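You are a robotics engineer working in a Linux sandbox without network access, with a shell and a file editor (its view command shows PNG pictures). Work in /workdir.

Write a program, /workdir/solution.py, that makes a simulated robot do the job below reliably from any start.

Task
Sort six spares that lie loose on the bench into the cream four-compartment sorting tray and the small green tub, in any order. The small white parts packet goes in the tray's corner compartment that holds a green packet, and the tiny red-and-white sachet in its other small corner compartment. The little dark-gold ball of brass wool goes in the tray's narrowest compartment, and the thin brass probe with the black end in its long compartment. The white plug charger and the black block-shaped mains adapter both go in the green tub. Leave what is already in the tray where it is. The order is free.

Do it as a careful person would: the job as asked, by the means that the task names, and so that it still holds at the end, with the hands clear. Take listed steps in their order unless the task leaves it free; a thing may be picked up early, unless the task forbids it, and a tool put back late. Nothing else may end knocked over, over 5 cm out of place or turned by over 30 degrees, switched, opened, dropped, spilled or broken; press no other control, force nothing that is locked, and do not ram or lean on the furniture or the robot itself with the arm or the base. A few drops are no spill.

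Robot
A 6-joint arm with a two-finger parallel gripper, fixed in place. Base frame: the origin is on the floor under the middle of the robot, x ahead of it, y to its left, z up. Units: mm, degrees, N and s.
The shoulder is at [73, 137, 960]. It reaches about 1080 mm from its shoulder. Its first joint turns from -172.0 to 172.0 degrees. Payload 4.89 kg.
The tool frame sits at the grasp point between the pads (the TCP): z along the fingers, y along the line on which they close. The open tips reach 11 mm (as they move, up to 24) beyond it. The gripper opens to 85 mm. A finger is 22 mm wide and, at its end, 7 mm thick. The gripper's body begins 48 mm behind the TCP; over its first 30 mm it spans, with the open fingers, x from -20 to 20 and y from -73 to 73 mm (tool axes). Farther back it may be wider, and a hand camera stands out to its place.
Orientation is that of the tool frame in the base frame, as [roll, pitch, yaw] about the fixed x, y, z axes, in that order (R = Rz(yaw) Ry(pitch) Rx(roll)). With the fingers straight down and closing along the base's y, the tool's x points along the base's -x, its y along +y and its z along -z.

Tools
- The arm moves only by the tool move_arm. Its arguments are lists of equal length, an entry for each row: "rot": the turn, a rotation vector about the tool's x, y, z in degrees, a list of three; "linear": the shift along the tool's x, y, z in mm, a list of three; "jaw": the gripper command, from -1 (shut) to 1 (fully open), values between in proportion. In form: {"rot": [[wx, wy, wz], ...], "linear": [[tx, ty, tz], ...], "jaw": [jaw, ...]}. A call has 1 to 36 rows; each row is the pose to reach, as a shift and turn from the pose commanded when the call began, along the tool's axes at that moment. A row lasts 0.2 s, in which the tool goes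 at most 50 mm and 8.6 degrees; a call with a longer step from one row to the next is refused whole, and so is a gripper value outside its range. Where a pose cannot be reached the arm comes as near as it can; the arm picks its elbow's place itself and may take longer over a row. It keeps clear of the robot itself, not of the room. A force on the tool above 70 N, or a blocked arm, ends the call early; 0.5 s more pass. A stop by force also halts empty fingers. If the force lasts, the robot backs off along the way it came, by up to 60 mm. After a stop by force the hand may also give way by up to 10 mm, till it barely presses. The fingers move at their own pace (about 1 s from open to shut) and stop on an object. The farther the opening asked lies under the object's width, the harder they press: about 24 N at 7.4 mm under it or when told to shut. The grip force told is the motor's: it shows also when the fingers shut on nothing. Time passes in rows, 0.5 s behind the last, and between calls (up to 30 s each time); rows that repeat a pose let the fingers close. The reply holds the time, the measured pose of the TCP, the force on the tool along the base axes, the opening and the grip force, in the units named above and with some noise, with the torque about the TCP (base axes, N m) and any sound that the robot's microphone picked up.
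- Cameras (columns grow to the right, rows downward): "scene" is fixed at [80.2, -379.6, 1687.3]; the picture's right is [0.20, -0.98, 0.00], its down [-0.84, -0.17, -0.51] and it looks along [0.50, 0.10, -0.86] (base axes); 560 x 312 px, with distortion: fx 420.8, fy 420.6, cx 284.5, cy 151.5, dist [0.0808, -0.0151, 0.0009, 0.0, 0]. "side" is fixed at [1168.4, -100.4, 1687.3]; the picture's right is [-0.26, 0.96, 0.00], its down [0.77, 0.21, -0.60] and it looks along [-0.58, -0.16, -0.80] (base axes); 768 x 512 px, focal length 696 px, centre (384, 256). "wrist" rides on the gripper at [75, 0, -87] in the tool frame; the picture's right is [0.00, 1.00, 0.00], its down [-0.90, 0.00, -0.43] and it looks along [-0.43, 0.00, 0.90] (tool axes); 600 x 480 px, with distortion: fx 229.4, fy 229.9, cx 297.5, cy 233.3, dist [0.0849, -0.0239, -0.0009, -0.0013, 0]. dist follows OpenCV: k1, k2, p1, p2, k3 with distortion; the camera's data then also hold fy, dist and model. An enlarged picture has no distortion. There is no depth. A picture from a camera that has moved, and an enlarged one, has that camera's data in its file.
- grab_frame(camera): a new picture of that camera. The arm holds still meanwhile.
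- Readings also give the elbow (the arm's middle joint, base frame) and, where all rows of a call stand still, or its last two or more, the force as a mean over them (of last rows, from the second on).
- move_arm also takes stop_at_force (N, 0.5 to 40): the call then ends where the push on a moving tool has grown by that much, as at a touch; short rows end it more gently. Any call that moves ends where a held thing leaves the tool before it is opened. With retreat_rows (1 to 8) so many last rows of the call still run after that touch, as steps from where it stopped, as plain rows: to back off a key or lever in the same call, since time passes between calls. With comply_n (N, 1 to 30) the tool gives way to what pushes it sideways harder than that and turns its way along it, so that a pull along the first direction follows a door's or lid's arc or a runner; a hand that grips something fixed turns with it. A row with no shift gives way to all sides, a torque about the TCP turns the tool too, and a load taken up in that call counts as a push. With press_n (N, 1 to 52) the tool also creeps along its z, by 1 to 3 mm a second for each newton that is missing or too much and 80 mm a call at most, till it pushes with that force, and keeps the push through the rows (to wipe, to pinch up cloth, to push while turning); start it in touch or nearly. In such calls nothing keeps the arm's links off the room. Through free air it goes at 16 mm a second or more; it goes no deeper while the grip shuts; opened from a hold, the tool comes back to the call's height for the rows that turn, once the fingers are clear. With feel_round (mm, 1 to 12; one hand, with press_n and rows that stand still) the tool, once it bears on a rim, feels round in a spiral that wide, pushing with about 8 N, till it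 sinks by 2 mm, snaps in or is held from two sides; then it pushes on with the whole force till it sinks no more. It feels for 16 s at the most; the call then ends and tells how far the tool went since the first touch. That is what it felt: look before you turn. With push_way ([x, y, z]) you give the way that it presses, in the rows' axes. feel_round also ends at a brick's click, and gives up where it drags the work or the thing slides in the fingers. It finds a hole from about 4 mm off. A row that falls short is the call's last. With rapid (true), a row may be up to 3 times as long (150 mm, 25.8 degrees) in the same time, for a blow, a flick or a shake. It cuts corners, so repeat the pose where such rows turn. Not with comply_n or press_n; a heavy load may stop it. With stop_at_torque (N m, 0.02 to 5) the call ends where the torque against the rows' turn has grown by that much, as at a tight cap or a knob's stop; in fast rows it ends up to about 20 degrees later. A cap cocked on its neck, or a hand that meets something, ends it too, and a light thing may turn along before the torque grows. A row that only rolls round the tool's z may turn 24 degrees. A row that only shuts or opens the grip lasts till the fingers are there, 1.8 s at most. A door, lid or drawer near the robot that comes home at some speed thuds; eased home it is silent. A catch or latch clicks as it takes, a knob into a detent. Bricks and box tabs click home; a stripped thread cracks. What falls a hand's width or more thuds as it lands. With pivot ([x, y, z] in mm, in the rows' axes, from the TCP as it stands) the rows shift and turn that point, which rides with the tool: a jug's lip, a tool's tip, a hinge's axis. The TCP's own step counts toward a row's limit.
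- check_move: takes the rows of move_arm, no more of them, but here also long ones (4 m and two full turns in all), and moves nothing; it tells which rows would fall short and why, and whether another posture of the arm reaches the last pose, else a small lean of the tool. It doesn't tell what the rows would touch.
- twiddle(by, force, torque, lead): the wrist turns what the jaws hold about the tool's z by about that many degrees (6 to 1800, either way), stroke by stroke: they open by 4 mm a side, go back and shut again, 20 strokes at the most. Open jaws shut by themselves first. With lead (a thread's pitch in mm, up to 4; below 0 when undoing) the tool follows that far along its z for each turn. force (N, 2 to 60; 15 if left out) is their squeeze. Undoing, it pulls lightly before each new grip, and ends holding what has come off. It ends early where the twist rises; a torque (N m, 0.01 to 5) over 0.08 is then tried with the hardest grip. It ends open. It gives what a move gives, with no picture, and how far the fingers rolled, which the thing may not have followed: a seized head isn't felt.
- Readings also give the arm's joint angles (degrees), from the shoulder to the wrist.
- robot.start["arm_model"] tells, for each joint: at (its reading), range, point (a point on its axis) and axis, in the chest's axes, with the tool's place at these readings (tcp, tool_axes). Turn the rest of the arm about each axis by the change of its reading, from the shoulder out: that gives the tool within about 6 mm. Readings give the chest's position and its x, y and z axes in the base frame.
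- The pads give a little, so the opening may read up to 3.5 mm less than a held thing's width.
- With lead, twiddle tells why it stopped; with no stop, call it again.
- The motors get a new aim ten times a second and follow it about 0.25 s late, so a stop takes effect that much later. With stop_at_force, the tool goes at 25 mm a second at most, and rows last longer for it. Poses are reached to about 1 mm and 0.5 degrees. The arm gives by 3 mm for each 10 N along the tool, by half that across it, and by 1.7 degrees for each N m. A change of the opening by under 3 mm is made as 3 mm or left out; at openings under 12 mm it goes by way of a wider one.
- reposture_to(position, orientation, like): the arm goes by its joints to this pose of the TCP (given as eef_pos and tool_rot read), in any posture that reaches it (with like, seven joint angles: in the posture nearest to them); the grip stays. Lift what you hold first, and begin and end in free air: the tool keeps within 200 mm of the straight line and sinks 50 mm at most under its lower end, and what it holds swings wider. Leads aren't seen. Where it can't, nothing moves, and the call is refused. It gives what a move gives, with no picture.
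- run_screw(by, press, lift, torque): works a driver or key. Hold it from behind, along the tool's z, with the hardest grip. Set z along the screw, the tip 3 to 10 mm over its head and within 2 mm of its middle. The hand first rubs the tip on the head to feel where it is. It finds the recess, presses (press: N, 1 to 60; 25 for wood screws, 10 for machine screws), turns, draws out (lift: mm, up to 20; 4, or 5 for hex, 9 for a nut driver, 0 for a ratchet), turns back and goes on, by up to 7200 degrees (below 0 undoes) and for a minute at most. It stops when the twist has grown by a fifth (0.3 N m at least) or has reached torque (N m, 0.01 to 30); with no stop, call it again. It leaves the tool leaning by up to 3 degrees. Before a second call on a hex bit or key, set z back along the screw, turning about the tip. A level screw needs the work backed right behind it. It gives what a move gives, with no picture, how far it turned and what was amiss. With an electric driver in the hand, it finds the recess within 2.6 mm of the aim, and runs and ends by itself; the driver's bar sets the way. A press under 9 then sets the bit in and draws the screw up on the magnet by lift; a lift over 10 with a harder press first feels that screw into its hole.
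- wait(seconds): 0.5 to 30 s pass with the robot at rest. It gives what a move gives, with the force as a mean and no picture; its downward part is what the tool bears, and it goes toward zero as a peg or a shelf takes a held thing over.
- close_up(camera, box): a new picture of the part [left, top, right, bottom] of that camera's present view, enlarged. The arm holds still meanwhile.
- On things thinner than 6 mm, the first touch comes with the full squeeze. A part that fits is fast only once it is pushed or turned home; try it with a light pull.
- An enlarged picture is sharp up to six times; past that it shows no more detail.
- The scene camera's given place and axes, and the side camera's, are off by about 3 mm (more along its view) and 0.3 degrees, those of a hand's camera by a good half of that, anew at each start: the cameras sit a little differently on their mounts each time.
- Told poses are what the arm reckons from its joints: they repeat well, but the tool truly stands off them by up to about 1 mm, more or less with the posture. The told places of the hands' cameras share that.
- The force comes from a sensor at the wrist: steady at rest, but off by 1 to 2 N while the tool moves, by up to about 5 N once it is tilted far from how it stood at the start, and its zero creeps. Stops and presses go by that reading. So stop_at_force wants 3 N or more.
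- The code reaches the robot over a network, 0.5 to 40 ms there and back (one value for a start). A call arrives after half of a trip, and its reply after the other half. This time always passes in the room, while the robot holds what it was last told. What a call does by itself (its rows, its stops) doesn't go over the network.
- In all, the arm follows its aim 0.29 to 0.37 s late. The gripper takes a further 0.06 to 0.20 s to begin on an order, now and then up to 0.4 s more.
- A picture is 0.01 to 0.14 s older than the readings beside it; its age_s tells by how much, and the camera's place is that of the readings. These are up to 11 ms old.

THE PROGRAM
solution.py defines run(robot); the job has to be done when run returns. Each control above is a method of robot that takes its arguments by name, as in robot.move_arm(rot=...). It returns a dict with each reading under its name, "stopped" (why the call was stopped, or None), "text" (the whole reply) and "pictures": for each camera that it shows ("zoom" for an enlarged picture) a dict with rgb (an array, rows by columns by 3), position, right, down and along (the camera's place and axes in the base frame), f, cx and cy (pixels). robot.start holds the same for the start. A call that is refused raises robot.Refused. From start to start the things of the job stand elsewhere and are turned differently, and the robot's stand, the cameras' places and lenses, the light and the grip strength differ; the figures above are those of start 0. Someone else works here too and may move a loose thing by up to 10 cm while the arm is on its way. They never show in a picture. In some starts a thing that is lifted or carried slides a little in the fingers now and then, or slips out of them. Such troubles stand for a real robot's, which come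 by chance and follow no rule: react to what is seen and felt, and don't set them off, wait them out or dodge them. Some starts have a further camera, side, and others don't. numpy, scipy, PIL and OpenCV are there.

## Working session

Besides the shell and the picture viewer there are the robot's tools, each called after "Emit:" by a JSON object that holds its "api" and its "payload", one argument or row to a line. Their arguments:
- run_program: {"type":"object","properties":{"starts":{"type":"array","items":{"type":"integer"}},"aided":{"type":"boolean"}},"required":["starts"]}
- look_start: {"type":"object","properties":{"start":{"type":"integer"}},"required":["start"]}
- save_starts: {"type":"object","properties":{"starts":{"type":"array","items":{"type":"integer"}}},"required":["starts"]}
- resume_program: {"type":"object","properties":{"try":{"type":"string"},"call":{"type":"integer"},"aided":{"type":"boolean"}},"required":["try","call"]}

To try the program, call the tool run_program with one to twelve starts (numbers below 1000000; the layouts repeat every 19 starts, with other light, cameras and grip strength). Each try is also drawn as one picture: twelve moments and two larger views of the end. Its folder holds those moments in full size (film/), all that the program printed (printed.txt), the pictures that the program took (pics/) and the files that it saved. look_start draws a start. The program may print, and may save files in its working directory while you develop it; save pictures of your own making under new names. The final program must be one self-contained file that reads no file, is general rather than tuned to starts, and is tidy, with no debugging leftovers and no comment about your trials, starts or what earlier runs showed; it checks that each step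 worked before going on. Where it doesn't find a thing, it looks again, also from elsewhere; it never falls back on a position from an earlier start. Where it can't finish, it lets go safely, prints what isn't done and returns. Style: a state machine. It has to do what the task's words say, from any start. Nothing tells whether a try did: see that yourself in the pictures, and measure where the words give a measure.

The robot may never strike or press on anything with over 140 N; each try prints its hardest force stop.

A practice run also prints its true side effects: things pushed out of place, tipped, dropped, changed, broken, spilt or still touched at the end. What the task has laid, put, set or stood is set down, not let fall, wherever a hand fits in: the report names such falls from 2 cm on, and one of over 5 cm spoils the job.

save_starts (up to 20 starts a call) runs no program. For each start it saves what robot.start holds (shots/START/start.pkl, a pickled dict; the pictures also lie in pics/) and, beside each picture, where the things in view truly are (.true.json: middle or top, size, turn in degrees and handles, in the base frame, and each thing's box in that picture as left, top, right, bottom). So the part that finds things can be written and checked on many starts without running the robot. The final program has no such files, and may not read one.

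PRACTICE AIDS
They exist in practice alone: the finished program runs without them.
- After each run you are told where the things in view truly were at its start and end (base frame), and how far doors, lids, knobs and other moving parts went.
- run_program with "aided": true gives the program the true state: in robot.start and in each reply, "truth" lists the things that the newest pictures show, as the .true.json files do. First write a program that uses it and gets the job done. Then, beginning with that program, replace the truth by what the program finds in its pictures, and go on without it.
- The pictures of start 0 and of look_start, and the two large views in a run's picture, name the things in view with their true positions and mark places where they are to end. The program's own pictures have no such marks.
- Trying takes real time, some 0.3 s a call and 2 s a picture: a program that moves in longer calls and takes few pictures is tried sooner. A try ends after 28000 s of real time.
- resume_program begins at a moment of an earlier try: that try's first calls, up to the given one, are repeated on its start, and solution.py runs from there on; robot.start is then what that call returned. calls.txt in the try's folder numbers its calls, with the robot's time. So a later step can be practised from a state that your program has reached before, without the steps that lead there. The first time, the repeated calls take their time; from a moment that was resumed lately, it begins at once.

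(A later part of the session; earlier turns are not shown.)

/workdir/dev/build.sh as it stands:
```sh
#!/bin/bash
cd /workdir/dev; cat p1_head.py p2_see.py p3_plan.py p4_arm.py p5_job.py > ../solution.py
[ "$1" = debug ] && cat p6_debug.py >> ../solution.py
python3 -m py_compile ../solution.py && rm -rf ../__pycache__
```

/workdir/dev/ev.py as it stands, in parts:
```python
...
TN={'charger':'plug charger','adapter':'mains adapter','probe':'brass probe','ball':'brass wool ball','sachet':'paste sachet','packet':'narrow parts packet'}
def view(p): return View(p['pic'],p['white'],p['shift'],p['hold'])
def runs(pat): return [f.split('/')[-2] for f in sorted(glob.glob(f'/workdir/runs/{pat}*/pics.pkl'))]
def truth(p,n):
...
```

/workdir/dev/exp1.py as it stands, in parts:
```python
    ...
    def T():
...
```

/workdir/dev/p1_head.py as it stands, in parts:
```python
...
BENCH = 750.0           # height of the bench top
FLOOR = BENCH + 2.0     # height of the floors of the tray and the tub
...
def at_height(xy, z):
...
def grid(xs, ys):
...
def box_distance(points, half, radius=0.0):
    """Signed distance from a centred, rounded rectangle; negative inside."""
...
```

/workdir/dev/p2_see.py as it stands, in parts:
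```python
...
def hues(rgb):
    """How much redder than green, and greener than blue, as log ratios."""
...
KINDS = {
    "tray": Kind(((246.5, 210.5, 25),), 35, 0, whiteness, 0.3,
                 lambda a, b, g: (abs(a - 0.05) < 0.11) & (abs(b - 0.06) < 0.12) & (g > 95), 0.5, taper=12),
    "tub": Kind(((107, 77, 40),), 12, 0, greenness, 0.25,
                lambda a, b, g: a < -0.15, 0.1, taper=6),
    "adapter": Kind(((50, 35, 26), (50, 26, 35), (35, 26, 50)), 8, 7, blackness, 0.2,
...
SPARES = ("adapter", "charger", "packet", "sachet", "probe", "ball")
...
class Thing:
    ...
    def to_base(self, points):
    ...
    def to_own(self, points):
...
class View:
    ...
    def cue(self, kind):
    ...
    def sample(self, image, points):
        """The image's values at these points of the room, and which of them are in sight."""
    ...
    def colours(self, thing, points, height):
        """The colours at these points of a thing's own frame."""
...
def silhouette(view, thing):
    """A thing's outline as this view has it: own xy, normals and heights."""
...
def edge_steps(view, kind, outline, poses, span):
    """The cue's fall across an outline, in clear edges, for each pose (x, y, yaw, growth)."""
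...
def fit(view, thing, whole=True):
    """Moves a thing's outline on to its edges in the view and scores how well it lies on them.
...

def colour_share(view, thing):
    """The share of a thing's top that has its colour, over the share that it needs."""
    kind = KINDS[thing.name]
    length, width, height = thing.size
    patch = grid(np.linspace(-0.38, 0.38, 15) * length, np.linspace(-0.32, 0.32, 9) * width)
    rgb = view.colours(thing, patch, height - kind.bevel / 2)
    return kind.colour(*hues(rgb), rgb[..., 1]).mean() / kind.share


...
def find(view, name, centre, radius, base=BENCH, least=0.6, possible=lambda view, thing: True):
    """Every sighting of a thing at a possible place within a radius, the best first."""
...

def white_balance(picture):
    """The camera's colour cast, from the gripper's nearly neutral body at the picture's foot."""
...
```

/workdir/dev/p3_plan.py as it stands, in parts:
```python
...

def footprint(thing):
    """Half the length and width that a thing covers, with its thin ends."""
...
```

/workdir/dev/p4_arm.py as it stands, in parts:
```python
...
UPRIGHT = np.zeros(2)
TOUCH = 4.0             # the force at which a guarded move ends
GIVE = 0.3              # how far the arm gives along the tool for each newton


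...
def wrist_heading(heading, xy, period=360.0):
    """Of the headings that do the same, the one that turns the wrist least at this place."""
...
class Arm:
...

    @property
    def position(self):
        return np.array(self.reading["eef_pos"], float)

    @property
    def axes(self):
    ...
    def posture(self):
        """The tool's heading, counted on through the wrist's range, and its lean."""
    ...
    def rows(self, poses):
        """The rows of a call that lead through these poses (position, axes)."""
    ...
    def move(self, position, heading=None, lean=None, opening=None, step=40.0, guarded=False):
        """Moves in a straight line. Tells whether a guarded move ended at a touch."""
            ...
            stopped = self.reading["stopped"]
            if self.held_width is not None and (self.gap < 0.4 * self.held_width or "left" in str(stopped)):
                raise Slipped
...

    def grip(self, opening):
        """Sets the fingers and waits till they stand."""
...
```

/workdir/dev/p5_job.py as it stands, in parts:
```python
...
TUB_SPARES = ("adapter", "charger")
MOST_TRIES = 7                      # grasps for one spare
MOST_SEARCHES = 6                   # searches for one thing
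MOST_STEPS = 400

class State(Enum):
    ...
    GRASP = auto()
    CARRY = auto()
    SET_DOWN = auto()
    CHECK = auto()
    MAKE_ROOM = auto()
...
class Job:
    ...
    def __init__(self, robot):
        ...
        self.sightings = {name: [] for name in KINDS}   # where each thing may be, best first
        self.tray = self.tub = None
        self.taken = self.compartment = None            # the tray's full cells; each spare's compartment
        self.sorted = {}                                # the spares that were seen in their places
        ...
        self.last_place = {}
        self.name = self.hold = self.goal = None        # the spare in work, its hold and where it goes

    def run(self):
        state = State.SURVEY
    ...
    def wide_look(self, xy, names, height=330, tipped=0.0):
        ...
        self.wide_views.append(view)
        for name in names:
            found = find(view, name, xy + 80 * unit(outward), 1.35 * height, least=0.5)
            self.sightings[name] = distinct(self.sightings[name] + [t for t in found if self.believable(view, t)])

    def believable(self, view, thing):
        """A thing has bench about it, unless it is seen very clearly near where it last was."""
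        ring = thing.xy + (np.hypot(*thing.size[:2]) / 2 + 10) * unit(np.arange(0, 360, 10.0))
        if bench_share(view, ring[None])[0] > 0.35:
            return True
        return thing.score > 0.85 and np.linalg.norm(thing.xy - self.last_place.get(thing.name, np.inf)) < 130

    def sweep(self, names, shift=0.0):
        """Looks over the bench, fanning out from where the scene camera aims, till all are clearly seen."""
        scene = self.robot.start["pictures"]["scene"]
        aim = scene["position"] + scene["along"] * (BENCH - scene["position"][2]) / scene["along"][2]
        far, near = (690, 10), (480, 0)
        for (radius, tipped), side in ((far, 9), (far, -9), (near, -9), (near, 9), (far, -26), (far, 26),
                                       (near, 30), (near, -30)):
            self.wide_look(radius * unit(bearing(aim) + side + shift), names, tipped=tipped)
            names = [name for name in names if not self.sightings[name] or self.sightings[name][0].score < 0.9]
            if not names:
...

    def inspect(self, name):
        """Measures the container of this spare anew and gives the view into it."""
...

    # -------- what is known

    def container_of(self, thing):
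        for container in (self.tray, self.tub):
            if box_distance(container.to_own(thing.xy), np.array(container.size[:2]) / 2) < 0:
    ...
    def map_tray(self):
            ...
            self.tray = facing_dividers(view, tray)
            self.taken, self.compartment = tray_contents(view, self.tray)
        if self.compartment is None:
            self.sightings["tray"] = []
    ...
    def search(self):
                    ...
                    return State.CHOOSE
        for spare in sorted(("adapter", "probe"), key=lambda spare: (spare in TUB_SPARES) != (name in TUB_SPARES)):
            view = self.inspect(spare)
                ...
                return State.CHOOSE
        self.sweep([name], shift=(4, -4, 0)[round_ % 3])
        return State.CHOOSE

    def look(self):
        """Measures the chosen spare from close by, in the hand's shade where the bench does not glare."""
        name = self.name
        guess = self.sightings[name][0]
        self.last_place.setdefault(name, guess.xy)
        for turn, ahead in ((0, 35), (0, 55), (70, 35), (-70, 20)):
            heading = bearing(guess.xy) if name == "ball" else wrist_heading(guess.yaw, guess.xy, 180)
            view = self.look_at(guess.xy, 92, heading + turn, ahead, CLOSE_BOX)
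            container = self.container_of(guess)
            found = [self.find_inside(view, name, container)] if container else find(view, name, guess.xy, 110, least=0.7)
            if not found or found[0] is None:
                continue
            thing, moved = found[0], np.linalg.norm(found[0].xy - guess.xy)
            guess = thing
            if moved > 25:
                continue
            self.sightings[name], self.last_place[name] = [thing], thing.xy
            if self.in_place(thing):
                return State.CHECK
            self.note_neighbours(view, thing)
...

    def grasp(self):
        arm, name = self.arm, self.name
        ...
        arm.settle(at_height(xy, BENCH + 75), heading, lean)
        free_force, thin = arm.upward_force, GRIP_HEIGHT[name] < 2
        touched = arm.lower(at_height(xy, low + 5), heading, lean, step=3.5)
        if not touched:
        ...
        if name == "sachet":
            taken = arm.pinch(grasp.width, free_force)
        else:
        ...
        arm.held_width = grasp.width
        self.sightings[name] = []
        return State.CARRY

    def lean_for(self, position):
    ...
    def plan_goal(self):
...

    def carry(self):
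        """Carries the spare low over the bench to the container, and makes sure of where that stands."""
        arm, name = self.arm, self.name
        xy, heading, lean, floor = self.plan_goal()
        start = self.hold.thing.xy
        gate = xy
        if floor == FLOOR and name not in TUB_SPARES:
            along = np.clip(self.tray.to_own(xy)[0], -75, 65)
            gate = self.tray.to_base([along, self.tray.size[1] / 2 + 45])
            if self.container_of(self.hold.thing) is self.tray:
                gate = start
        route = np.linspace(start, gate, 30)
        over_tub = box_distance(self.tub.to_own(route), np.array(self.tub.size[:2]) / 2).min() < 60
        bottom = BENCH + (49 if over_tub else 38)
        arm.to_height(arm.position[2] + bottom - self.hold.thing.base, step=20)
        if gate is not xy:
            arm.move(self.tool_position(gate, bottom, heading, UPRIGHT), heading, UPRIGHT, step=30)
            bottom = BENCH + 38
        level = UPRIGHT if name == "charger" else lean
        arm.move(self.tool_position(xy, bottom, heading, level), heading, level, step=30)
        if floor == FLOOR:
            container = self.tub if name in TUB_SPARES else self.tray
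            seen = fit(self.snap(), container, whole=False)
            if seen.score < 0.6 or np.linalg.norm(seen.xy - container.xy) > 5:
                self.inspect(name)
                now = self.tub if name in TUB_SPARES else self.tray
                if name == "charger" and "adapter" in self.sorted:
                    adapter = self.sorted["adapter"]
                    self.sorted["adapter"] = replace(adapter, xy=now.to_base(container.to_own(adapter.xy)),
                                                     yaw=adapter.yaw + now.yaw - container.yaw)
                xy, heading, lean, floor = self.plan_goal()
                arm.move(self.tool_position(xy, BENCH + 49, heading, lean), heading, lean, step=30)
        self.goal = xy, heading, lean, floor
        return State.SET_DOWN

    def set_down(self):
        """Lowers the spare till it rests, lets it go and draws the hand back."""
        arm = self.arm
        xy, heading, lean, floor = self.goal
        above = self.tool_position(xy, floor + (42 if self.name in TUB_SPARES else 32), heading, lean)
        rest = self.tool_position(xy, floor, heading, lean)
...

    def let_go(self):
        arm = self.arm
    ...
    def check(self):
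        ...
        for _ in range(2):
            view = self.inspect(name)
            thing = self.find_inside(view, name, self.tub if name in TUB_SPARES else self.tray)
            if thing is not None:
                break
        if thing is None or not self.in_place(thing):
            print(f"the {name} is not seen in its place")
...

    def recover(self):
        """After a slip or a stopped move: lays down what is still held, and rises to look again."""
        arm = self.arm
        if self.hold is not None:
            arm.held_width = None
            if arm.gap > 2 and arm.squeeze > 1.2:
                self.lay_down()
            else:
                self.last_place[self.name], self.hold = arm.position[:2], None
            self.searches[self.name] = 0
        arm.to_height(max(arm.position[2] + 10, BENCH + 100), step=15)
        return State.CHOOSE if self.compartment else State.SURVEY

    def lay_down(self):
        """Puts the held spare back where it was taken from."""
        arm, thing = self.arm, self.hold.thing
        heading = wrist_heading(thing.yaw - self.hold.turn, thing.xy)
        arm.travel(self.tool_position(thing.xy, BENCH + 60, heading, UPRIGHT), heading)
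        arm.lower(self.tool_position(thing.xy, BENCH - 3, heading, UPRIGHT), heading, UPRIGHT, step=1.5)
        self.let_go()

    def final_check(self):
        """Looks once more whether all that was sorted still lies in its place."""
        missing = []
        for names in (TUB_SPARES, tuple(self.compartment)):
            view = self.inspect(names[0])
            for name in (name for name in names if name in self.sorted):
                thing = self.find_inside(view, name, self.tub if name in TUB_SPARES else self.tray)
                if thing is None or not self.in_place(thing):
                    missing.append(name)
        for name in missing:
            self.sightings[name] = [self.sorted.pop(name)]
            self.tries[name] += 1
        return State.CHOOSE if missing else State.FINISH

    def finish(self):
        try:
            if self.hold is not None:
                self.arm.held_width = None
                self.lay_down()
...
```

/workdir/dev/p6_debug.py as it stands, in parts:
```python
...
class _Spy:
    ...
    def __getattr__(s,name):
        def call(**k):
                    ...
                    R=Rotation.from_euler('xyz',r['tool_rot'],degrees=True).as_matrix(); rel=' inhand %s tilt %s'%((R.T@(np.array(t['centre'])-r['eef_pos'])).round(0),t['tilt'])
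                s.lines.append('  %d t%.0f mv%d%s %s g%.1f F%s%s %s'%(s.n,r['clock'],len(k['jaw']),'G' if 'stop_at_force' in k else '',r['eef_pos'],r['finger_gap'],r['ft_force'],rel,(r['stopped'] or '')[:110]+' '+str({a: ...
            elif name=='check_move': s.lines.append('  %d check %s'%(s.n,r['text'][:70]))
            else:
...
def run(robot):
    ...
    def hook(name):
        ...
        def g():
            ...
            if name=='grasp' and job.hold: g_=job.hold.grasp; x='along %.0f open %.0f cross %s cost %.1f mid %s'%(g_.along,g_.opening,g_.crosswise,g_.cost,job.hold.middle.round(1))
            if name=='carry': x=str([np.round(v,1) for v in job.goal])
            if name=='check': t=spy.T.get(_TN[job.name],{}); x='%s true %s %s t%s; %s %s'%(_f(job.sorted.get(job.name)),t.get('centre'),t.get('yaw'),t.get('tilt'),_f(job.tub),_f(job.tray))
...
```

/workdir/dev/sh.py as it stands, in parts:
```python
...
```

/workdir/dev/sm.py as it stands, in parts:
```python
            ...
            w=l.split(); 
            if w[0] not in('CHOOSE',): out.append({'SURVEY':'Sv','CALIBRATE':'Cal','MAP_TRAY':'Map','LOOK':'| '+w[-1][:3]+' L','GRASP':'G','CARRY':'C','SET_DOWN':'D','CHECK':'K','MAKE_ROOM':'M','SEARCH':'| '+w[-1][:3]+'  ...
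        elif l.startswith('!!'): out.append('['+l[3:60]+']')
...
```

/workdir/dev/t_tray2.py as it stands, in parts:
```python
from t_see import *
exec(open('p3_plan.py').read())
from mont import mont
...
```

```bash
cd /workdir/dev; python3 - <<'E'
from tp import pics
for r in ('010_start2','010_start5'):
    P=pics(r); print(r,[(i,p['name']) for i,p in enumerate(P) if p['hold']])
E
cat tp.py; cat ../runs/010_start2/trace.txt | sed -n 30,130p
```

```text
010_start2 [(15, 'adapter'), (19, 'charger'), (22, 'packet'), (25, 'sachet'), (26, 'sachet'), (29, 'probe'), (32, 'ball')]
010_start5 [(15, 'adapter'), (26, 'charger'), (29, 'packet'), (32, 'sachet'), (33, 'sachet'), (36, 'probe'), (39, 'ball')]
import pickle,cv2,sys,numpy as np
def pics(run):
    P=pickle.load(open(f'/workdir/runs/{run}/pics.pkl','rb'))
    for p in P: p['pic']['rgb']=cv2.imdecode(p['pic']['rgb'],1)
    return P
if __name__=='__main__':
    from mont import mont
    P=pics(sys.argv[1]); ids=[int(a) for a in sys.argv[2:]]
    n=min(len(ids),3 if len(ids)!=4 else 2)
    mont([P[i]['pic']['rgb'][...,::-1].copy() for i in ids],n,'/tmp/m.png',(1300//n,int(1300//n*0.8)),[f"{i} {P[i]['state']} {P[i]['name']}" for i in ids])
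  27 pic 9
  28 check every row is in reach
  29 t39 mv13 [792.0, -0.4, 874.7] g85.2 F[-0.7, 0.0, 0.3]  
  30 pic 10
  31 check every row is in reach
  32 t40 mv3 [853.7, -1.1, 874.4] g85.2 F[-1.0, -0.6, 0.8]  
  33 pic 11
  34 check every row is in reach
  35 t44 mv13 [792.2, 63.3, 875.5] g85.2 F[0.6, -0.6, 1.2]  
  36 pic 12
=> [ 0.8  1.1 -1.3] tub(778.7,0.2,y45,h40,b750,s1.00) [cpu 0.3]
MAP_TRAY None
  37 check every row is in reach
  38 t49 mv21 [710.7, -459.2, 949.1] g85.2 F[0.5, -0.3, 1.1]  
  39 pic 13
=> tray(687.2,-425.7,y36,h25,b750,s0.89) {'packet': 'first corner', 'sachet': 'second corner', 'ball': 'narrow', 'probe': 'long'} [cpu 0.1]
CHOOSE None
LOOK adapter
  40 t53 mv17 [694.4, 38.0, 842.7] g85.2 F[-0.9, -0.4, 1.2]  
  41 pic 14
=> ['adapter(667.0,7.3,y52,h26,b750,s1.00)'] true [666.0, 7.0, 763.0] -127.0 [cpu 0.5]
GRASP adapter
  42 t55 mv3 [667.3, 7.0, 825.0] g51.2 F[0.0, -0.1, 0.5]  
  43 t58 mv13G [666.9, 7.8, 785.4] g51.2 F[-0.9, 0.1, 0.9]  
  44 t60 mv5G [667.5, 6.5, 780.7] g51.2 F[-1.0, 0.3, 0.8]  
  45 t61 mv3 [667.0, 6.7, 780.8] g35.2 F[-0.9, -0.1, 0.6]  
=> along 0 open 51 cross False cost 0.1 mid [-0.5  0.  17.8] [cpu 0.0]
CARRY adapter
  46 t63 mv4 [666.8, 6.6, 830.1] g35.2 F[-0.8, -0.3, -0.1] inhand [ 0. -0. 18.] tilt 0  
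  47 t66 mv15 [785.3, 7.7, 829.5] g35.2 F[-1.3, -0.4, 0.5] inhand [ 0. -0. 18.] tilt 0  
  48 pic 15
=> [array([785. ,   6.6]), np.float64(-44.9), array([0., 0.]), np.float64(752.0)] [cpu 0.1]
SET_DOWN adapter
  49 t67 mv2 [784.7, 6.6, 825.2] g35.2 F[-1.3, 0.2, 0.2] inhand [ 0.  0. 17.] tilt 0  
  50 t71 mv13G [784.3, 7.1, 790.9] g35.2 F[-0.9, -0.9, 0.3] inhand [ 0. -0. 18.] tilt 1  
  51 t74 mv14G [784.1, 6.8, 782.6] g35.2 F[-0.4, 0.6, 1.2] inhand [ 0.  0. 18.] tilt 1 stopped in row 12: the force on the tool changed by as much as was asked; the commanded pose now lies on the r 
  52 t75 mv3 [784.1, 6.8, 782.6] g39.2 F[-1.0, 0.7, 1.2] inhand [ 0.  0. 18.] tilt 0  
  53 t77 mv7 [784.8, 7.2, 827.2] g39.2 F[-0.8, -0.3, 0.9]  
CHECK adapter
  54 check every row is in reach
  55 t78 mv2 [784.5, 7.2, 840.6] g39.2 F[-0.7, -0.2, 0.7]  
  56 t80 mv3 [817.7, -38.3, 864.8] g85.2 F[-0.9, 0.1, 0.8]  
  57 pic 16
=> adapter(784.9,7.0,y135,h26,b752,s1.00) true [784.0, 7.0, 765.0] 135.0 t0; tub(778.7,0.0,y45,h40,b750,s0.99) tray(687.2,-425.7,y36,h25,b750,s0.89) [cpu 0.2]
MAKE_ROOM adapter
  58 t81 mv3 [760.1, -18.3, 825.2] g1.2 F[-0.2, -0.1, 0.2]  
  59 t82 mv3 [760.1, -18.5, 825.0] g0.0 F[-0.3, -0.4, 0.3]  
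  60 t86 mv14G [759.4, -17.8, 779.8] g0.0 F[-0.2, -0.3, 1.3]  
  61 t90 mv18G [777.1, -1.6, 779.3] g0.0 F[-0.1, -0.5, 0.9]  
  62 t91 mv2 [774.9, -3.8, 779.8] g0.0 F[-0.7, -0.1, 1.2]  
  63 t93 mv6 [774.4, -3.7, 839.6] g0.0 F[-0.7, 0.3, 0.8]  
CHECK adapter
  64 check every row is in reach
  65 t94 mv3 [817.6, -39.4, 865.2] g83.2 F[-0.5, 0.3, 0.6]  
  66 pic 17
=> adapter(797.8,21.4,y136,h26,b752,s1.00) true [797.0, 21.0, 765.0] 136.0 t0; tub(778.5,0.2,y45,h40,b750,s0.99) tray(687.2,-425.7,y36,h25,b750,s0.89) [cpu 0.1]
CHOOSE adapter
LOOK charger
  67 t97 mv13 [605.1, -152.0, 842.2] g85.2 F[-0.7, 0.6, 0.9]  
  68 pic 18
=> ['charger(572.3,-176.2,y216,h24,b750,s0.87)'] true [564.0, -182.0, 762.0] -145.0 [cpu 0.4]
GRASP charger
  69 t99 mv3 [571.8, -176.1, 825.0] g52.4 F[-0.2, -0.2, 0.1]  
  70 t102 mv13G [572.2, -176.4, 785.6] g52.4 F[-0.2, 0.4, 1.0]  
  71 t104 mv6G [572.3, -176.3, 780.0] g52.4 F[-0.2, 0.1, 1.0]  
  72 t106 mv3 [572.3, -176.3, 780.1] g36.0 F[0.0, 0.2, 1.1]  
=> along 0 open 52 cross False cost 0.1 mid [ 0.1  0.  18.1] [cpu 0.0]
CARRY charger
  73 t107 mv4 [572.4, -176.3, 829.6] g36.0 F[-0.9, -0.2, 0.2] inhand [10.  0. 19.] tilt 0  
  74 t111 mv14 [673.4, -90.9, 829.2] g36.0 F[-0.2, 0.0, -0.4] inhand [10. -0. 18.] tilt 0  
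  75 t114 mv13 [765.6, -12.8, 829.3] g36.0 F[-1.0, -0.6, -1.0] inhand [10.  0. 18.] tilt 0  
  76 pic 19
=> [array([765.9, -12.4]), np.float64(-134.9), array([16.9, 17. ]), np.float64(752.0)] [cpu 0.1]
SET_DOWN charger
  77 t116 mv5 [760.5, -17.9, 828.9] g36.0 F[-0.5, -2.1, -0.6] inhand [10. -0. 19.] tilt 24  
  78 t119 mv13G [761.1, -17.4, 794.1] g36.0 F[-0.6, -1.1, -0.9] inhand [10.  0. 19.] tilt 24  
  79 t121 mv13G [761.0, -17.4, 787.7] g36.0 F[-1.1, -2.4, -0.6] inhand [10.  0. 18.] tilt 24 stopped in row 10: the force on the tool changed by as much as was asked; the commanded pose now lies on the r 
  80 t123 mv3 [761.0, -17.4, 787.7] g40.0 F[-1.3, -2.1, -0.7] inhand [ 8. -0. 20.] tilt 20  
  81 t125 mv7 [747.5, -30.6, 828.9] g40.0 F[-0.6, -2.2, -1.5]  
CHECK charger
  82 check every row is in reach
  83 t126 mv2 [747.5, -30.6, 839.6] g40.0 F[0.4, -2.1, -1.3]  
  84 t130 mv18 [817.6, -37.8, 864.9] g84.8 F[-1.1, -0.7, 0.4]  
  85 pic 20
=> charger(767.0,-11.7,y44,h24,b761,s0.85) true [772.0, -6.0, 773.0] 45.0 t20; tub(778.9,0.2,y45,h40,b750,s0.99) tray(687.2,-425.7,y36,h25,b750,s0.89) [cpu 0.2]
CHOOSE charger
LOOK packet
  86 t133 mv12 [500.9, -142.5, 841.9] g84.8 F[-1.1, 0.6, 0.4]  
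  87 pic 21
=> ['packet(466.1,-161.1,y31,h17,b750,s1.00)'] true [465.0, -161.0, 759.0] 31.0 [cpu 0.3]
GRASP packet
  88 t135 mv3 [466.4, -161.5, 826.1] g52.0 F[-0.5, -0.1, 1.0]  
  89 t136 mv2 [466.1, -160.1, 824.8] g52.0 F[-0.6, -0.6, 0.9]  
  90 t139 mv14G [466.2, -161.7, 780.4] g52.0 F[-0.5, -0.3, 0.2]  
  91 t141 mv5G [466.7, -160.7, 775.0] g52.0 F[-1.1, -0.2, 0.4]  
  92 t143 mv3 [466.7, -160.7, 775.2] g36.0 F[-1.0, -0.8, 0.7]  
=> along 0 open 52 cross False cost 0.0 mid [ 0.8 -0.  16.7] [cpu 0.0]
CARRY packet
  93 t144 mv3 [466.2, -160.6, 813.2] g36.0 F[-0.5, -0.3, 0.6] inhand [ 1.  0. 17.] tilt 0  
  94 t148 mv14 [543.4, -345.6, 813.9] g36.0 F[-0.8, 0.6, 0.4] inhand [ 1.  0. 17.] tilt 0  
  95 t149 mv4 [595.6, -413.7, 813.0] g36.0 F[-0.3, -0.3, 0.0] inhand [ 1. -0. 17.] tilt 0  
```

```bash
cd /workdir/dev; python3 sh.py 0102:15 0102:19 0102:22 0102:25 0102:29 0102:32
```

```text
(no output)
```

View /tmp/m.png

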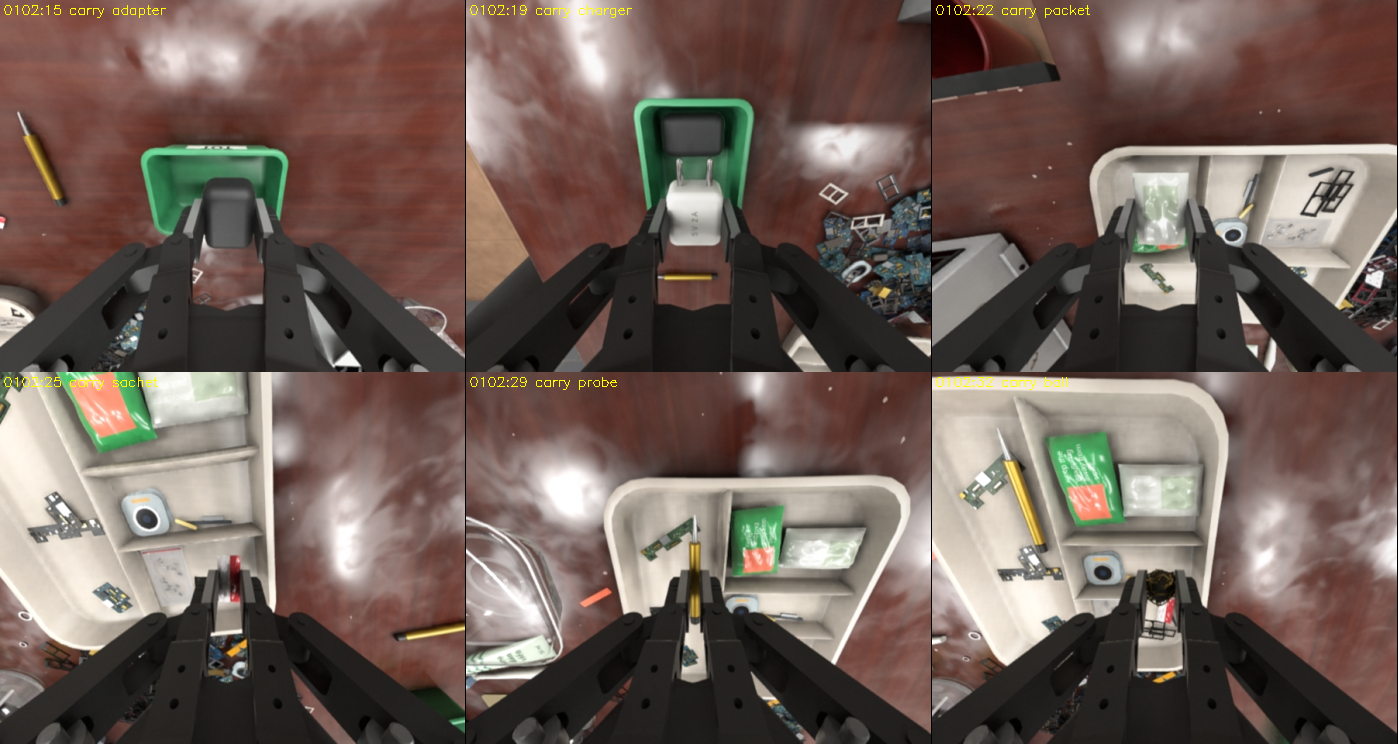

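```bash
cd /workdir/dev; python3 - <<'E'
import re
s=open('p2_see.py').read()
s=s.replace('''def white_balance(picture):''','''def stands_as_known(view, container):
    """Whether most of what the view has of a container's outline lies where it is expected."""
    pose = np.array([[*container.xy, container.yaw, 0.0]])
    steps, seen = edge_steps(view, KINDS[container.name], silhouette(view, container), pose, 5.0)
    return (steps > 0.7).sum() > 0.55 * max(seen.sum(), 8)


def slide_in_hand(view, thing):
    """How far a held thing lies along its length from where it is expected; 0 if its ends do not show."""
    kind = KINDS[thing.name]
    points, normals, heights = (part[::2, 4:-4] for part in silhouette(view, thing))
    slides = np.arange(-24, 24.1, 0.5)
    ends = points + slides[:, None, None, None] * [1, 0]
    inner, outer = (view.sample(view.cue(kind), at_height(thing.to_base(ends + reach * normals), heights))[0]
                    for reach in (-2.5, 2.5))
    steps = np.median(inner - outer, -1) / kind.contrast
    best = np.argmax(np.arcsinh(2 * steps).sum(1) - np.abs(slides) / 20)
    return float(slides[best]) if steps[best].min() > 0.5 else 0.0


def white_balance(picture):''')
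open('p2_see.py','w').write(s)
E
cat > t_hand.py <<'E'
from ev import *
import collections
E=collections.defaultdict(list)
for r in runs(sys.argv[1]):
    P=pics(r)
    for i,p in enumerate(P):
        if not p['hold'] or p['pic']['rgb'].shape[0]!=480 or p['name'] in('ball','sachet'): continue
        n=p['name']; t=truth(p,n); v=view(p); T=p['truth'][TN[n]]
        if np.linalg.norm(t.xy-p['pose'][0][:2])>40: continue
        t=replace(t,base=T['centre'][2]-t.size[2]/2)
        if n=='probe':
            t=replace(t,yaw=t.yaw+90)
        o=[]
        for d in (0,-15,-7,7,15):
            g=replace(t,xy=t.to_base([d,0])); s=slide_in_hand(v,g); o.append(round(d+s,1))
        print(r,i,n,o)
E
OMP_NUM_THREADS=1 python3 t_hand.py 010 | sort -k3,3 -s
```

```text
010_start0 15 adapter [0.5, 0.5, 0.5, 0.5, 0.5]
010_start1 15 adapter [0.0, -0.5, -0.5, 0.0, -0.5]
010_start2 15 adapter [-1.5, -2.0, -2.0, -1.5, -1.5]
010_start3 15 adapter [1.0, 1.0, 1.0, 1.5, 1.5]
010_start4 34 adapter [-1.5, -2.0, -2.0, -1.5, -1.5]
010_start5 15 adapter [-2.0, -2.0, -2.0, -2.0, -2.0]
010_start0 51 charger [-1.5, -1.5, -1.5, -1.5, -1.5]
010_start1 19 charger [-1.0, -1.0, -1.0, -1.0, -1.0]
010_start2 19 charger [-1.0, -1.5, -1.5, -1.0, -1.0]
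010_start3 19 charger [-1.0, -1.5, -1.5, -1.0, -1.5]
010_start4 54 charger [-1.0, -1.5, -1.5, -1.0, -1.5]
010_start5 26 charger [1.0, 1.0, 1.0, 1.0, 1.0]
010_start0 30 packet [-3.0, -3.5, -3.5, -3.5, -3.5]
010_start1 22 packet [-2.5, -2.5, -2.5, -2.5, -2.5]
010_start2 22 packet [-1.5, -1.5, -1.5, -1.5, -1.5]
010_start3 22 packet [0.5, 0.5, 0.5, 0.5, 0.5]
010_start4 21 packet [1.0, 1.0, 1.0, 1.0, 1.0]
010_start5 29 packet [0.5, 0.5, 0.5, 0.5, 0.5]
010_start0 22 probe [6.0, 6.0, 6.0, 6.0, 6.0]
010_start1 37 probe [7.5, 7.5, 7.5, 7.5, 8.0]
010_start2 29 probe [9.0, 9.0, 9.0, 9.0, 9.0]
010_start3 28 probe [8.0, 8.0, 8.0, 8.0, 8.0]
010_start4 28 probe [6.5, 6.5, 6.5, 7.0, 7.0]
010_start5 36 probe [8.0, 8.0, 8.0, 8.0, 8.5]
```

```bash
cd /workdir/dev; python3 - <<'E'
s=open('p2_see.py').read()
s=s.replace('''def colour_share(view, thing):
    """The share of a thing's top that has its colour, over the share that it needs."""
    kind = KINDS[thing.name]
    length, width, height = thing.size
    patch = grid(np.linspace(-0.38, 0.38, 15) * length, np.linspace(-0.32, 0.32, 9) * width)
    rgb = view.colours(thing, patch, height - kind.bevel / 2)
''','''def top_patch(thing):
    """Points of a thing's own frame that cover the middle of its top."""
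    return grid(np.linspace(-0.38, 0.38, 15) * thing.size[0], np.linspace(-0.32, 0.32, 9) * thing.size[1])


def colour_share(view, thing):
    """The share of a thing's top that has its colour, over the share that it needs."""
    kind = KINDS[thing.name]
    rgb = view.colours(thing, top_patch(thing), thing.size[2] - kind.bevel / 2)
''')
open('p2_see.py','w').write(s)
s=open('p3_plan.py').read()
s=s.replace('''def footprint(thing):''','''def hue_change(before, now, thing):
    """How much the part of the tray's floor behind a thing differs between two pairs of view and tray."""
    view, tray = now
    eye = view.position
    stretch = (eye[2] - BENCH - 4) / (eye[2] - thing.base - thing.size[2] / 2)
    behind = tray.to_own(eye[:2] + stretch * (thing.to_base(top_patch(thing)) - eye[:2]))
    first, second = (np.array(hues(view.colours(tray, behind, 4))) for view, tray in (before, now))
    return np.abs(second - first).sum(0).mean()


def footprint(thing):''')
open('p3_plan.py','w').write(s)
E
cat > t_chg.py <<'E'
from ev import *
from multiprocessing import Pool
import collections
def job(r):
    P=pics(r); out=[]
    p0=[p for p in P if p['state']=='map_tray'][-1]; v0=view(p0); t0=fit(v0,truth(p0,'tray'),False)
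    for i,p in enumerate(P):
        if p['hold'] or p['state'] not in('check','final_check','look','search'): continue
        v=view(p); tr=truth(p,'tray')
        if np.linalg.norm(v.position[:2]-tr.xy)>130 or (p['pic']['rgb'].shape[0]==480 and v.position[2]>1040): continue
        if v.position[2]>1000: tr=fit(v,tr,False)
        for n in SPARES:
            t=truth(p,n)
            for b in (FLOOR,FLOOR+9,FLOOR+20):
              for f in find(v,n,tr.xy,160,b,least=.5):
                if box_distance(tr.to_own(f.xy),np.array(tr.size[:2])/2)<0:
                    out.append((n,bool(t is not None and np.linalg.norm(f.xy-t.xy)<14),hue_change((v0,t0),(v,tr),f),f.score,r[:3]+r[9:],i,p['state']))
    return out
if __name__=='__main__':
    O=sum(Pool(2).map(job,sum([runs(a) for a in sys.argv[1].split(',')],[])),[])
    G=collections.defaultdict(list)
    for o in O: G[o[:2]].append(o[2:])
    for k in sorted(G):
        g=sorted(G[k],key=lambda x:x[0] if k[1] else -x[0]); print(k,len(g),['%.3f s%.2f %s:%d %s'%x for x in g[:5]])
E
time OMP_NUM_THREADS=1 python3 t_chg.py 010
```

```text
('ball', True) 111 ['0.354 s0.97 0100:53 look', '0.366 s1.00 0100:53 look', '0.367 s1.00 0100:83 look', '0.367 s0.99 0100:62 look', '0.367 s0.98 0100:64 look']
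('charger', False) 4 ['0.020 s0.54 0100:53 look', '0.019 s0.68 0100:83 look', '0.019 s0.69 0100:53 look', '0.019 s0.50 0100:54 look']
('packet', False) 30 ['0.035 s0.57 0101:50 check', '0.032 s0.61 0100:69 look', '0.026 s0.57 0100:63 look', '0.024 s0.52 0100:68 look', '0.023 s0.55 0100:54 look']
('packet', True) 100 ['0.063 s0.97 0101:50 check', '0.066 s0.98 0101:50 check', '0.067 s0.98 0101:27 check', '0.067 s0.97 0101:41 check', '0.068 s0.82 0101:50 check']
('probe', True) 72 ['0.795 s0.95 0101:50 check', '0.798 s0.98 0101:50 check', '0.805 s0.98 0101:52 final_check', '0.806 s0.91 0101:50 check', '0.810 s0.95 0101:52 final_check']
('sachet', True) 119 ['0.381 s0.90 0101:50 check', '0.382 s0.96 0101:50 check', '0.384 s0.98 0101:50 check', '0.399 s0.99 0101:52 final_check', '0.399 s0.95 0104:26 check']
real	2m15.492s
user	3m56.732s
sys	0m1.185s
```

```bash
cd /workdir/dev; cp p5_job.py p5_job.v1; cp p4_arm.py p4_arm.v1; python3 - <<'E'
s=open('p4_arm.py').read()
s=s.replace('''GIVE = 0.3              # how far the arm gives along the tool for each newton
''','')
s=s.replace('''    @property
    def upward_force(self):
        return self.reading["ft_force"][2]

''','''    def holds(self, width):
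        """Whether the fingers still press on a thing of this width."""
        return self.gap > 0.4 * width and self.squeeze > 0.5

''')
s=s.replace('''(self.gap < 0.4 * self.held_width or "left" in str(stopped)):''','''("left" in str(stopped) or not self.holds(self.held_width)):''')
i=s.index('    def grip(self, opening):')
s=s[:i]+'''    def stand(self, count, **how):
        self.reading = self.robot.move_arm(**self.rows([(self.position, self.axes)] * count), **how)

    def grip(self, opening):
        """Sets the fingers and waits till they stand."""
        self.held_width = None
        self.opening = float(np.clip(opening, 0, 85))
        for _ in range(3):
            before = self.gap
            self.stand(3)
            if abs(self.gap - self.opening) < 1.5 or abs(self.gap - before) < 0.5 or self.squeeze > 15:
                break

    def pinch(self, width, hardest):
        """Takes a flat thing with a few newtons, as a full squeeze pops it out, and tries the hold."""
        for _ in range(3):
            self.grip(width + 4.5)
            self.stand(5, press_n=2)
            self.opening = width - 1.0
            self.stand(8, press_n=2)
            on_bench_top = self.position
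            self.to_height(on_bench_top[2] + 5, step=2)
            lifted = self.squeeze
            self.reading = self.robot.wait(seconds=2)
            if min(lifted, self.squeeze) > 1.8 and max(lifted, self.squeeze) < hardest:
                return True
            if not self.holds(width):
                break
            self.move(on_bench_top, step=2)
        return False
'''
open('p4_arm.py','w').write(s)

s=open('p5_job.py').read()
def rep(a,b):
    global s
    assert s.count(a)==1,(s.count(a),a)
    s=s.replace(a,b)
def between(a,b,new):
    global s
    i=s.index(a); j=s.index(b,i); s=s[:i]+new+s[j:]
rep('''MOST_TRIES = 7                      # grasps for one spare''','''MOST_TRIES = 10                     # grasps for one spare''')
rep('MOST_STEPS = 400','MOST_STEPS = 500')
rep('''    CARRY = auto()
''','''    CARRY = auto()
    AIM = auto()
''')
rep('''        self.tray = self.tub = None
''','''        self.refuted = {name: [] for name in KINDS}     # where a close look has not found it
        self.tray = self.tub = None
        self.untouched_tray = None                      # a view of it from before the job, and its place
''')
rep('''        self.name = self.hold = self.goal = None        # the spare in work, its hold and where it goes
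''','''        self.name = self.hold = self.goal = None        # the spare in work, its hold and where it goes
        self.hindrances = 0                             # how often it has met something on its way down
''')
between('''        for name in names:
            found = find(view, name, xy + 80''','    def sweep(','''        for name in names:
            found = find(view, name, xy + 80 * unit(outward), 1.35 * height, least=0.5, possible=self.may_lie)
            found = [self.weighed(view, thing) for thing in found if thing.score > 0.85 or on_bench(view, thing)]
            self.sightings[name] = distinct(self.sightings[name] + found)

    def may_lie(self, view, thing):
        """A loose thing has bench about it, or lies near where it last was."""
        if thing.name in SPARES and self.compartment and self.container_of(thing):
            return False
        return on_bench(view, thing) or np.linalg.norm(thing.xy - self.last_place.get(thing.name, np.inf)) < 130

    def weighed(self, view, thing):
        """The sighting, trusted less if it is seen aslant or a close look there has found nothing."""
        slant = np.linalg.norm(thing.xy - view.position[:2]) / (view.position[2] - BENCH)
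        refuted = any(np.linalg.norm(thing.xy - place) < 20 for place in self.refuted[thing.name])
        return replace(thing, score=thing.score * (1 - 0.4 * max(slant - 0.7, 0)) * (0.5 if refuted else 1))

''')
rep('self.sightings[name][0].score < 0.9]','self.sightings[name][0].score < 0.8]')
between('    def inspect(self, name):','    # -------- what is known','''    def inspect(self, container):
        """Measures the tray or the tub anew and gives the view into it."""
        view, found = self.view_of(container)
        if found is not None:
            setattr(self, container.name, found)
            for name, thing in self.sorted.items():
                if self.home_of(name) is found:
                    self.sorted[name] = replace(thing, xy=found.to_base(container.to_own(thing.xy)),
                                                yaw=thing.yaw + found.yaw - container.yaw)
        return view

    def find_inside(self, view, name, container):
        """The best sighting of a spare in the tray or the tub, where it may also lie on something, or None."""
        def put_there(view, thing):
            if self.container_of(thing) is not container:
                return False
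            return container is self.tub or hue_change(self.untouched_tray, (view, container), thing) > 0.045

        best, radius = None, np.hypot(*container.size[:2]) / 2
        for base in (FLOOR, FLOOR + 9, FLOOR + 20):
            for thing in find(view, name, container.xy, radius, base, least=0.5, possible=put_there):
                if best is None or thing.score > best.score + 0.1:
                    best = thing
            if best is not None and best.score > 0.8:
                break
        return best

    def find_near(self, view, guess):
        """The spare of a sighting as a close view shows it, there or near by, or None."""
        container = self.container_of(guess)
        if container is not None:
            return self.find_inside(view, guess.name, container)
        found = find(view, guess.name, guess.xy, 110, possible=lambda view, thing: not self.container_of(thing))
        return next((thing for thing in found if thing.score > 0.85 or on_bench(view, thing)
                     or np.linalg.norm(thing.xy - guess.xy) < 15), None)

    def note_neighbours(self, view, xy):
        """Brings up to date what is known of the other loose spares in a close view."""
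        for name in SPARES:
            if name != self.name and name not in self.sorted:
                found = find(view, name, xy, 100, least=0.85, possible=lambda view, thing: not self.container_of(thing))
                if found:
                    self.confirm(found[0])

''')
rep('''    def container_of(self, thing):
''','''    def confirm(self, thing):
        """Takes a close sighting for the only one of its spare, and of its place."""
        for name in SPARES:
            self.sightings[name] = [other for other in self.sightings[name]
                                    if np.linalg.norm(other.xy - thing.xy) > 15]
        self.sightings[thing.name], self.last_place[thing.name] = [thing], thing.xy

    def home_of(self, name):
        return self.tub if name in TUB_SPARES else self.tray

    def container_of(self, thing):
''')
rep('''            self.taken, self.compartment = tray_contents(view, self.tray)
''','''            self.untouched_tray = view, self.tray
            self.taken, self.compartment = tray_contents(view, self.tray)
''')
between('''        for spare in sorted(("adapter", "probe")''','''        self.sweep([name], shift''','''        for container in ("tub", "tray") if name in TUB_SPARES else ("tray", "tub"):
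            view = self.inspect(getattr(self, container))
            thing = self.find_inside(view, name, getattr(self, container))
            if thing is not None:
                self.sightings[name] = [self.weighed(view, thing)]
                if self.sightings[name][0].score > 0.5:
                    return State.CHOOSE
''')
between('    def look(self):','    def grasp(self):','''    def look(self):
        """Measures the chosen spare from close by, in the hand's shade where the bench does not glare."""
        name = self.name
        guess = first_guess = self.sightings[name][0]
        self.last_place.setdefault(name, guess.xy)
        for turn, ahead in ((0, 35), (0, 55), (70, 35), (-70, 20)):
            heading = bearing(guess.xy) if name == "ball" else wrist_heading(guess.yaw, guess.xy, 180)
            view = self.look_at(guess.xy, 92, heading + turn, ahead, CLOSE_BOX)
            self.note_neighbours(view, guess.xy)
            thing = self.find_near(view, guess)
            if thing is not None and np.linalg.norm(thing.xy - guess.xy) < 25:
                self.confirm(thing)
                return State.CHECK if self.in_place(thing) else State.GRASP
            guess = thing or guess
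        self.refuted[name].append(first_guess.xy)
        self.sightings[name] = [thing for thing in self.sightings[name] if thing is not first_guess]
        return State.CHOOSE

''')
rep('''        free_force, thin = arm.upward_force, GRIP_HEIGHT[name] < 2
''','''        thin = GRIP_HEIGHT[name] < 2
''')
rep('''arm.pinch(grasp.width, free_force)''','''arm.pinch(grasp.width, hardest=9 if self.tries[name] < 4 else 19)''')
rep('''        self.sightings[name] = []
        return State.CARRY
''','''        self.sightings[name], self.hindrances = [], 0
        return State.CARRY
''')
between('    def carry(self):','    def let_go(self):','''    def carry(self):
        """Carries the spare low over the bench, and in over the near side of the tray."""
        arm, name = self.arm, self.name
        self.goal = xy, heading, lean, floor = self.plan_goal()
        start = self.hold.thing.xy
        gate = xy
        if floor == FLOOR and name not in TUB_SPARES:
            along = np.clip(self.tray.to_own(xy)[0], -75, 65)
            gate = self.tray.to_base([along, self.tray.size[1] / 2 + 45])
            if self.container_of(self.hold.thing) is self.tray:
                gate = start
        route = np.linspace(start, gate, 30)
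        over_tub = box_distance(self.tub.to_own(route), np.array(self.tub.size[:2]) / 2).min() < 60
        bottom = BENCH + (49 if over_tub else 38)
        arm.to_height(arm.position[2] + bottom - self.hold.thing.base, step=20)
        if gate is not xy:
            arm.move(self.tool_position(gate, bottom, heading, UPRIGHT), heading, UPRIGHT, step=30)
            bottom = BENCH + 38
        level = UPRIGHT if name == "charger" else lean
        arm.move(self.tool_position(xy, bottom, heading, level), heading, level, step=30)
        return State.AIM if floor == FLOOR else State.SET_DOWN

    def aim(self):
        """Over the container: makes sure of where that stands, and of how the spare sits in the fingers."""
        arm, hold, view = self.arm, self.hold, self.snap()
        if self.name not in ("ball", "sachet"):
            middle = arm.position + arm.axes @ hold.middle
            held = replace(hold.thing, xy=middle[:2], yaw=arm.posture()[0] + hold.turn,
                           base=middle[2] - hold.thing.size[2] / 2)
            slide = slide_in_hand(view, held)
            if abs(slide) > 3:
                self.hold = replace(hold, middle=hold.middle + [-slide * unit(hold.turn)[0], 0, 0])
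        if self.hindrances or not stands_as_known(view, self.home_of(self.name)):
            self.inspect(self.home_of(self.name))
            self.goal = xy, heading, lean, _ = self.plan_goal()
            arm.move(self.tool_position(xy, BENCH + 49, heading, lean), heading, lean, step=30)
        return State.SET_DOWN

    def set_down(self):
        """Lowers the spare till it rests, lets it go and draws the hand back."""
        arm, name = self.arm, self.name
        xy, heading, lean, floor = self.goal
        above = self.tool_position(xy, floor + (42 if name in TUB_SPARES else 32), heading, lean)
        rest = self.tool_position(xy, floor, heading, lean)
        arm.move(above, heading, lean)
        arm.settle(above, heading, lean)
        if not arm.lower(rest + [0, 0, 8], heading, lean, step=3.0):
            arm.lower(rest - [0, 0, 4], heading, lean, step=1.0)
        if floor == FLOOR and arm.position[2] > rest[2] + 16 and self.tries[name] < MOST_TRIES:
            print(f"the {name} met something on its way down")
            self.tries[name] += 1
            self.hindrances += 1
            arm.move(above)
            arm.move(self.tool_position(xy, BENCH + 49, heading, UPRIGHT), heading, UPRIGHT)
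            return State.AIM if self.hindrances < 2 else State.RECOVER
        thing = self.hold.thing
        self.let_go()
        if floor == BENCH:
            self.sightings[name] = [replace(thing, xy=xy, base=BENCH)]
            return State.LOOK
        return State.CHECK

''')
rep('''            view = self.inspect(name)
            thing = self.find_inside(view, name, self.tub if name in TUB_SPARES else self.tray)
            if thing is not None:
                break
''','''            view = self.inspect(self.home_of(name))
            thing = self.find_inside(view, name, self.home_of(name))
            if thing is not None:
                break
''')
between('    def recover(self):','    def lay_down(self):','''    def recover(self):
        """After a slip or a hindered move: lays down what is still held, and rises to look again."""
        arm = self.arm
        arm.held_width = None
        arm.stand(2)
        if self.hold is not None and arm.holds(self.hold.grasp.width):
            self.lay_down()
        else:
            if self.hold is not None:
                self.last_place[self.name], self.searches[self.name], self.hold = arm.position[:2], 0, None
            arm.grip(arm.gap + 5)
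        arm.to_height(max(arm.position[2] + 10, BENCH + 100), step=15)
        return State.CHOOSE if self.compartment else State.SURVEY

''')
between('    def lay_down(self):','    def finish(self):','''    def lay_down(self):
        """Puts the held spare back where it was taken from."""
        arm, thing = self.arm, self.hold.thing
        heading = wrist_heading(thing.yaw - self.hold.turn, thing.xy)
        above = self.tool_position(thing.xy, BENCH + 49, heading, UPRIGHT)
        arm.to_height(max(arm.position[2], above[2]), step=15)
        arm.move(above, heading, UPRIGHT, step=30)
        arm.lower(self.tool_position(thing.xy, BENCH - 3, heading, UPRIGHT), heading, UPRIGHT, step=1.5)
        self.let_go()
        self.sightings[self.name] = [thing]

    def final_check(self):
        """Looks once more whether all that was sorted still lies in its place."""
        missing = []
        for names in (TUB_SPARES, tuple(self.compartment)):
            view = self.inspect(self.home_of(names[0]))
            for name in (name for name in names if name in self.sorted):
                thing = self.find_inside(view, name, self.home_of(name))
                if thing is None or not self.in_place(thing):
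                    missing.append(name)
        for name in missing:
            self.sightings[name] = [self.sorted.pop(name)]
            self.tries[name] += 1
        return State.CHOOSE if missing else State.FINISH

''')
open('p5_job.py','w').write(s)
s=open('p6_debug.py').read()
s=s.replace("if name=='carry': x=str([np.round(v,1) for v in job.goal])","if name=='carry': x=str([np.round(v,1).tolist() for v in job.goal])\n            if name=='aim': x='mid %s'%job.hold.middle.round(1)")
s=s.replace("g%.1f F%s%s %s'%(s.n,r['clock'],len(k['jaw']),'G' if 'stop_at_force' in k else '',r['eef_pos'],r['finger_gap'],","g%.1f/%.1fN F%s%s %s'%(s.n,r['clock'],len(k['jaw']),'G' if 'stop_at_force' in k else 'P' if 'press_n' in k else '',r['eef_pos'],r['finger_gap'],r['finger_force'],")
s=s.replace("            elif name=='check_move':","            elif name=='wait': s.lines.append('  %d wait g%.1f/%.1fN'%(s.n,r['finger_gap'],r['finger_force']))\n            elif name=='check_move':")
open('p6_debug.py','w').write(s)
s=open('sm.py').read()
s=s.replace("'CARRY':'C',","'CARRY':'C','AIM':'A',")
open('sm.py','w').write(s)
E
./build.sh debug; python3 -m pyflakes ../solution.py 2>&1 | head
```

```text
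python3.13: No module named pyflakes
```

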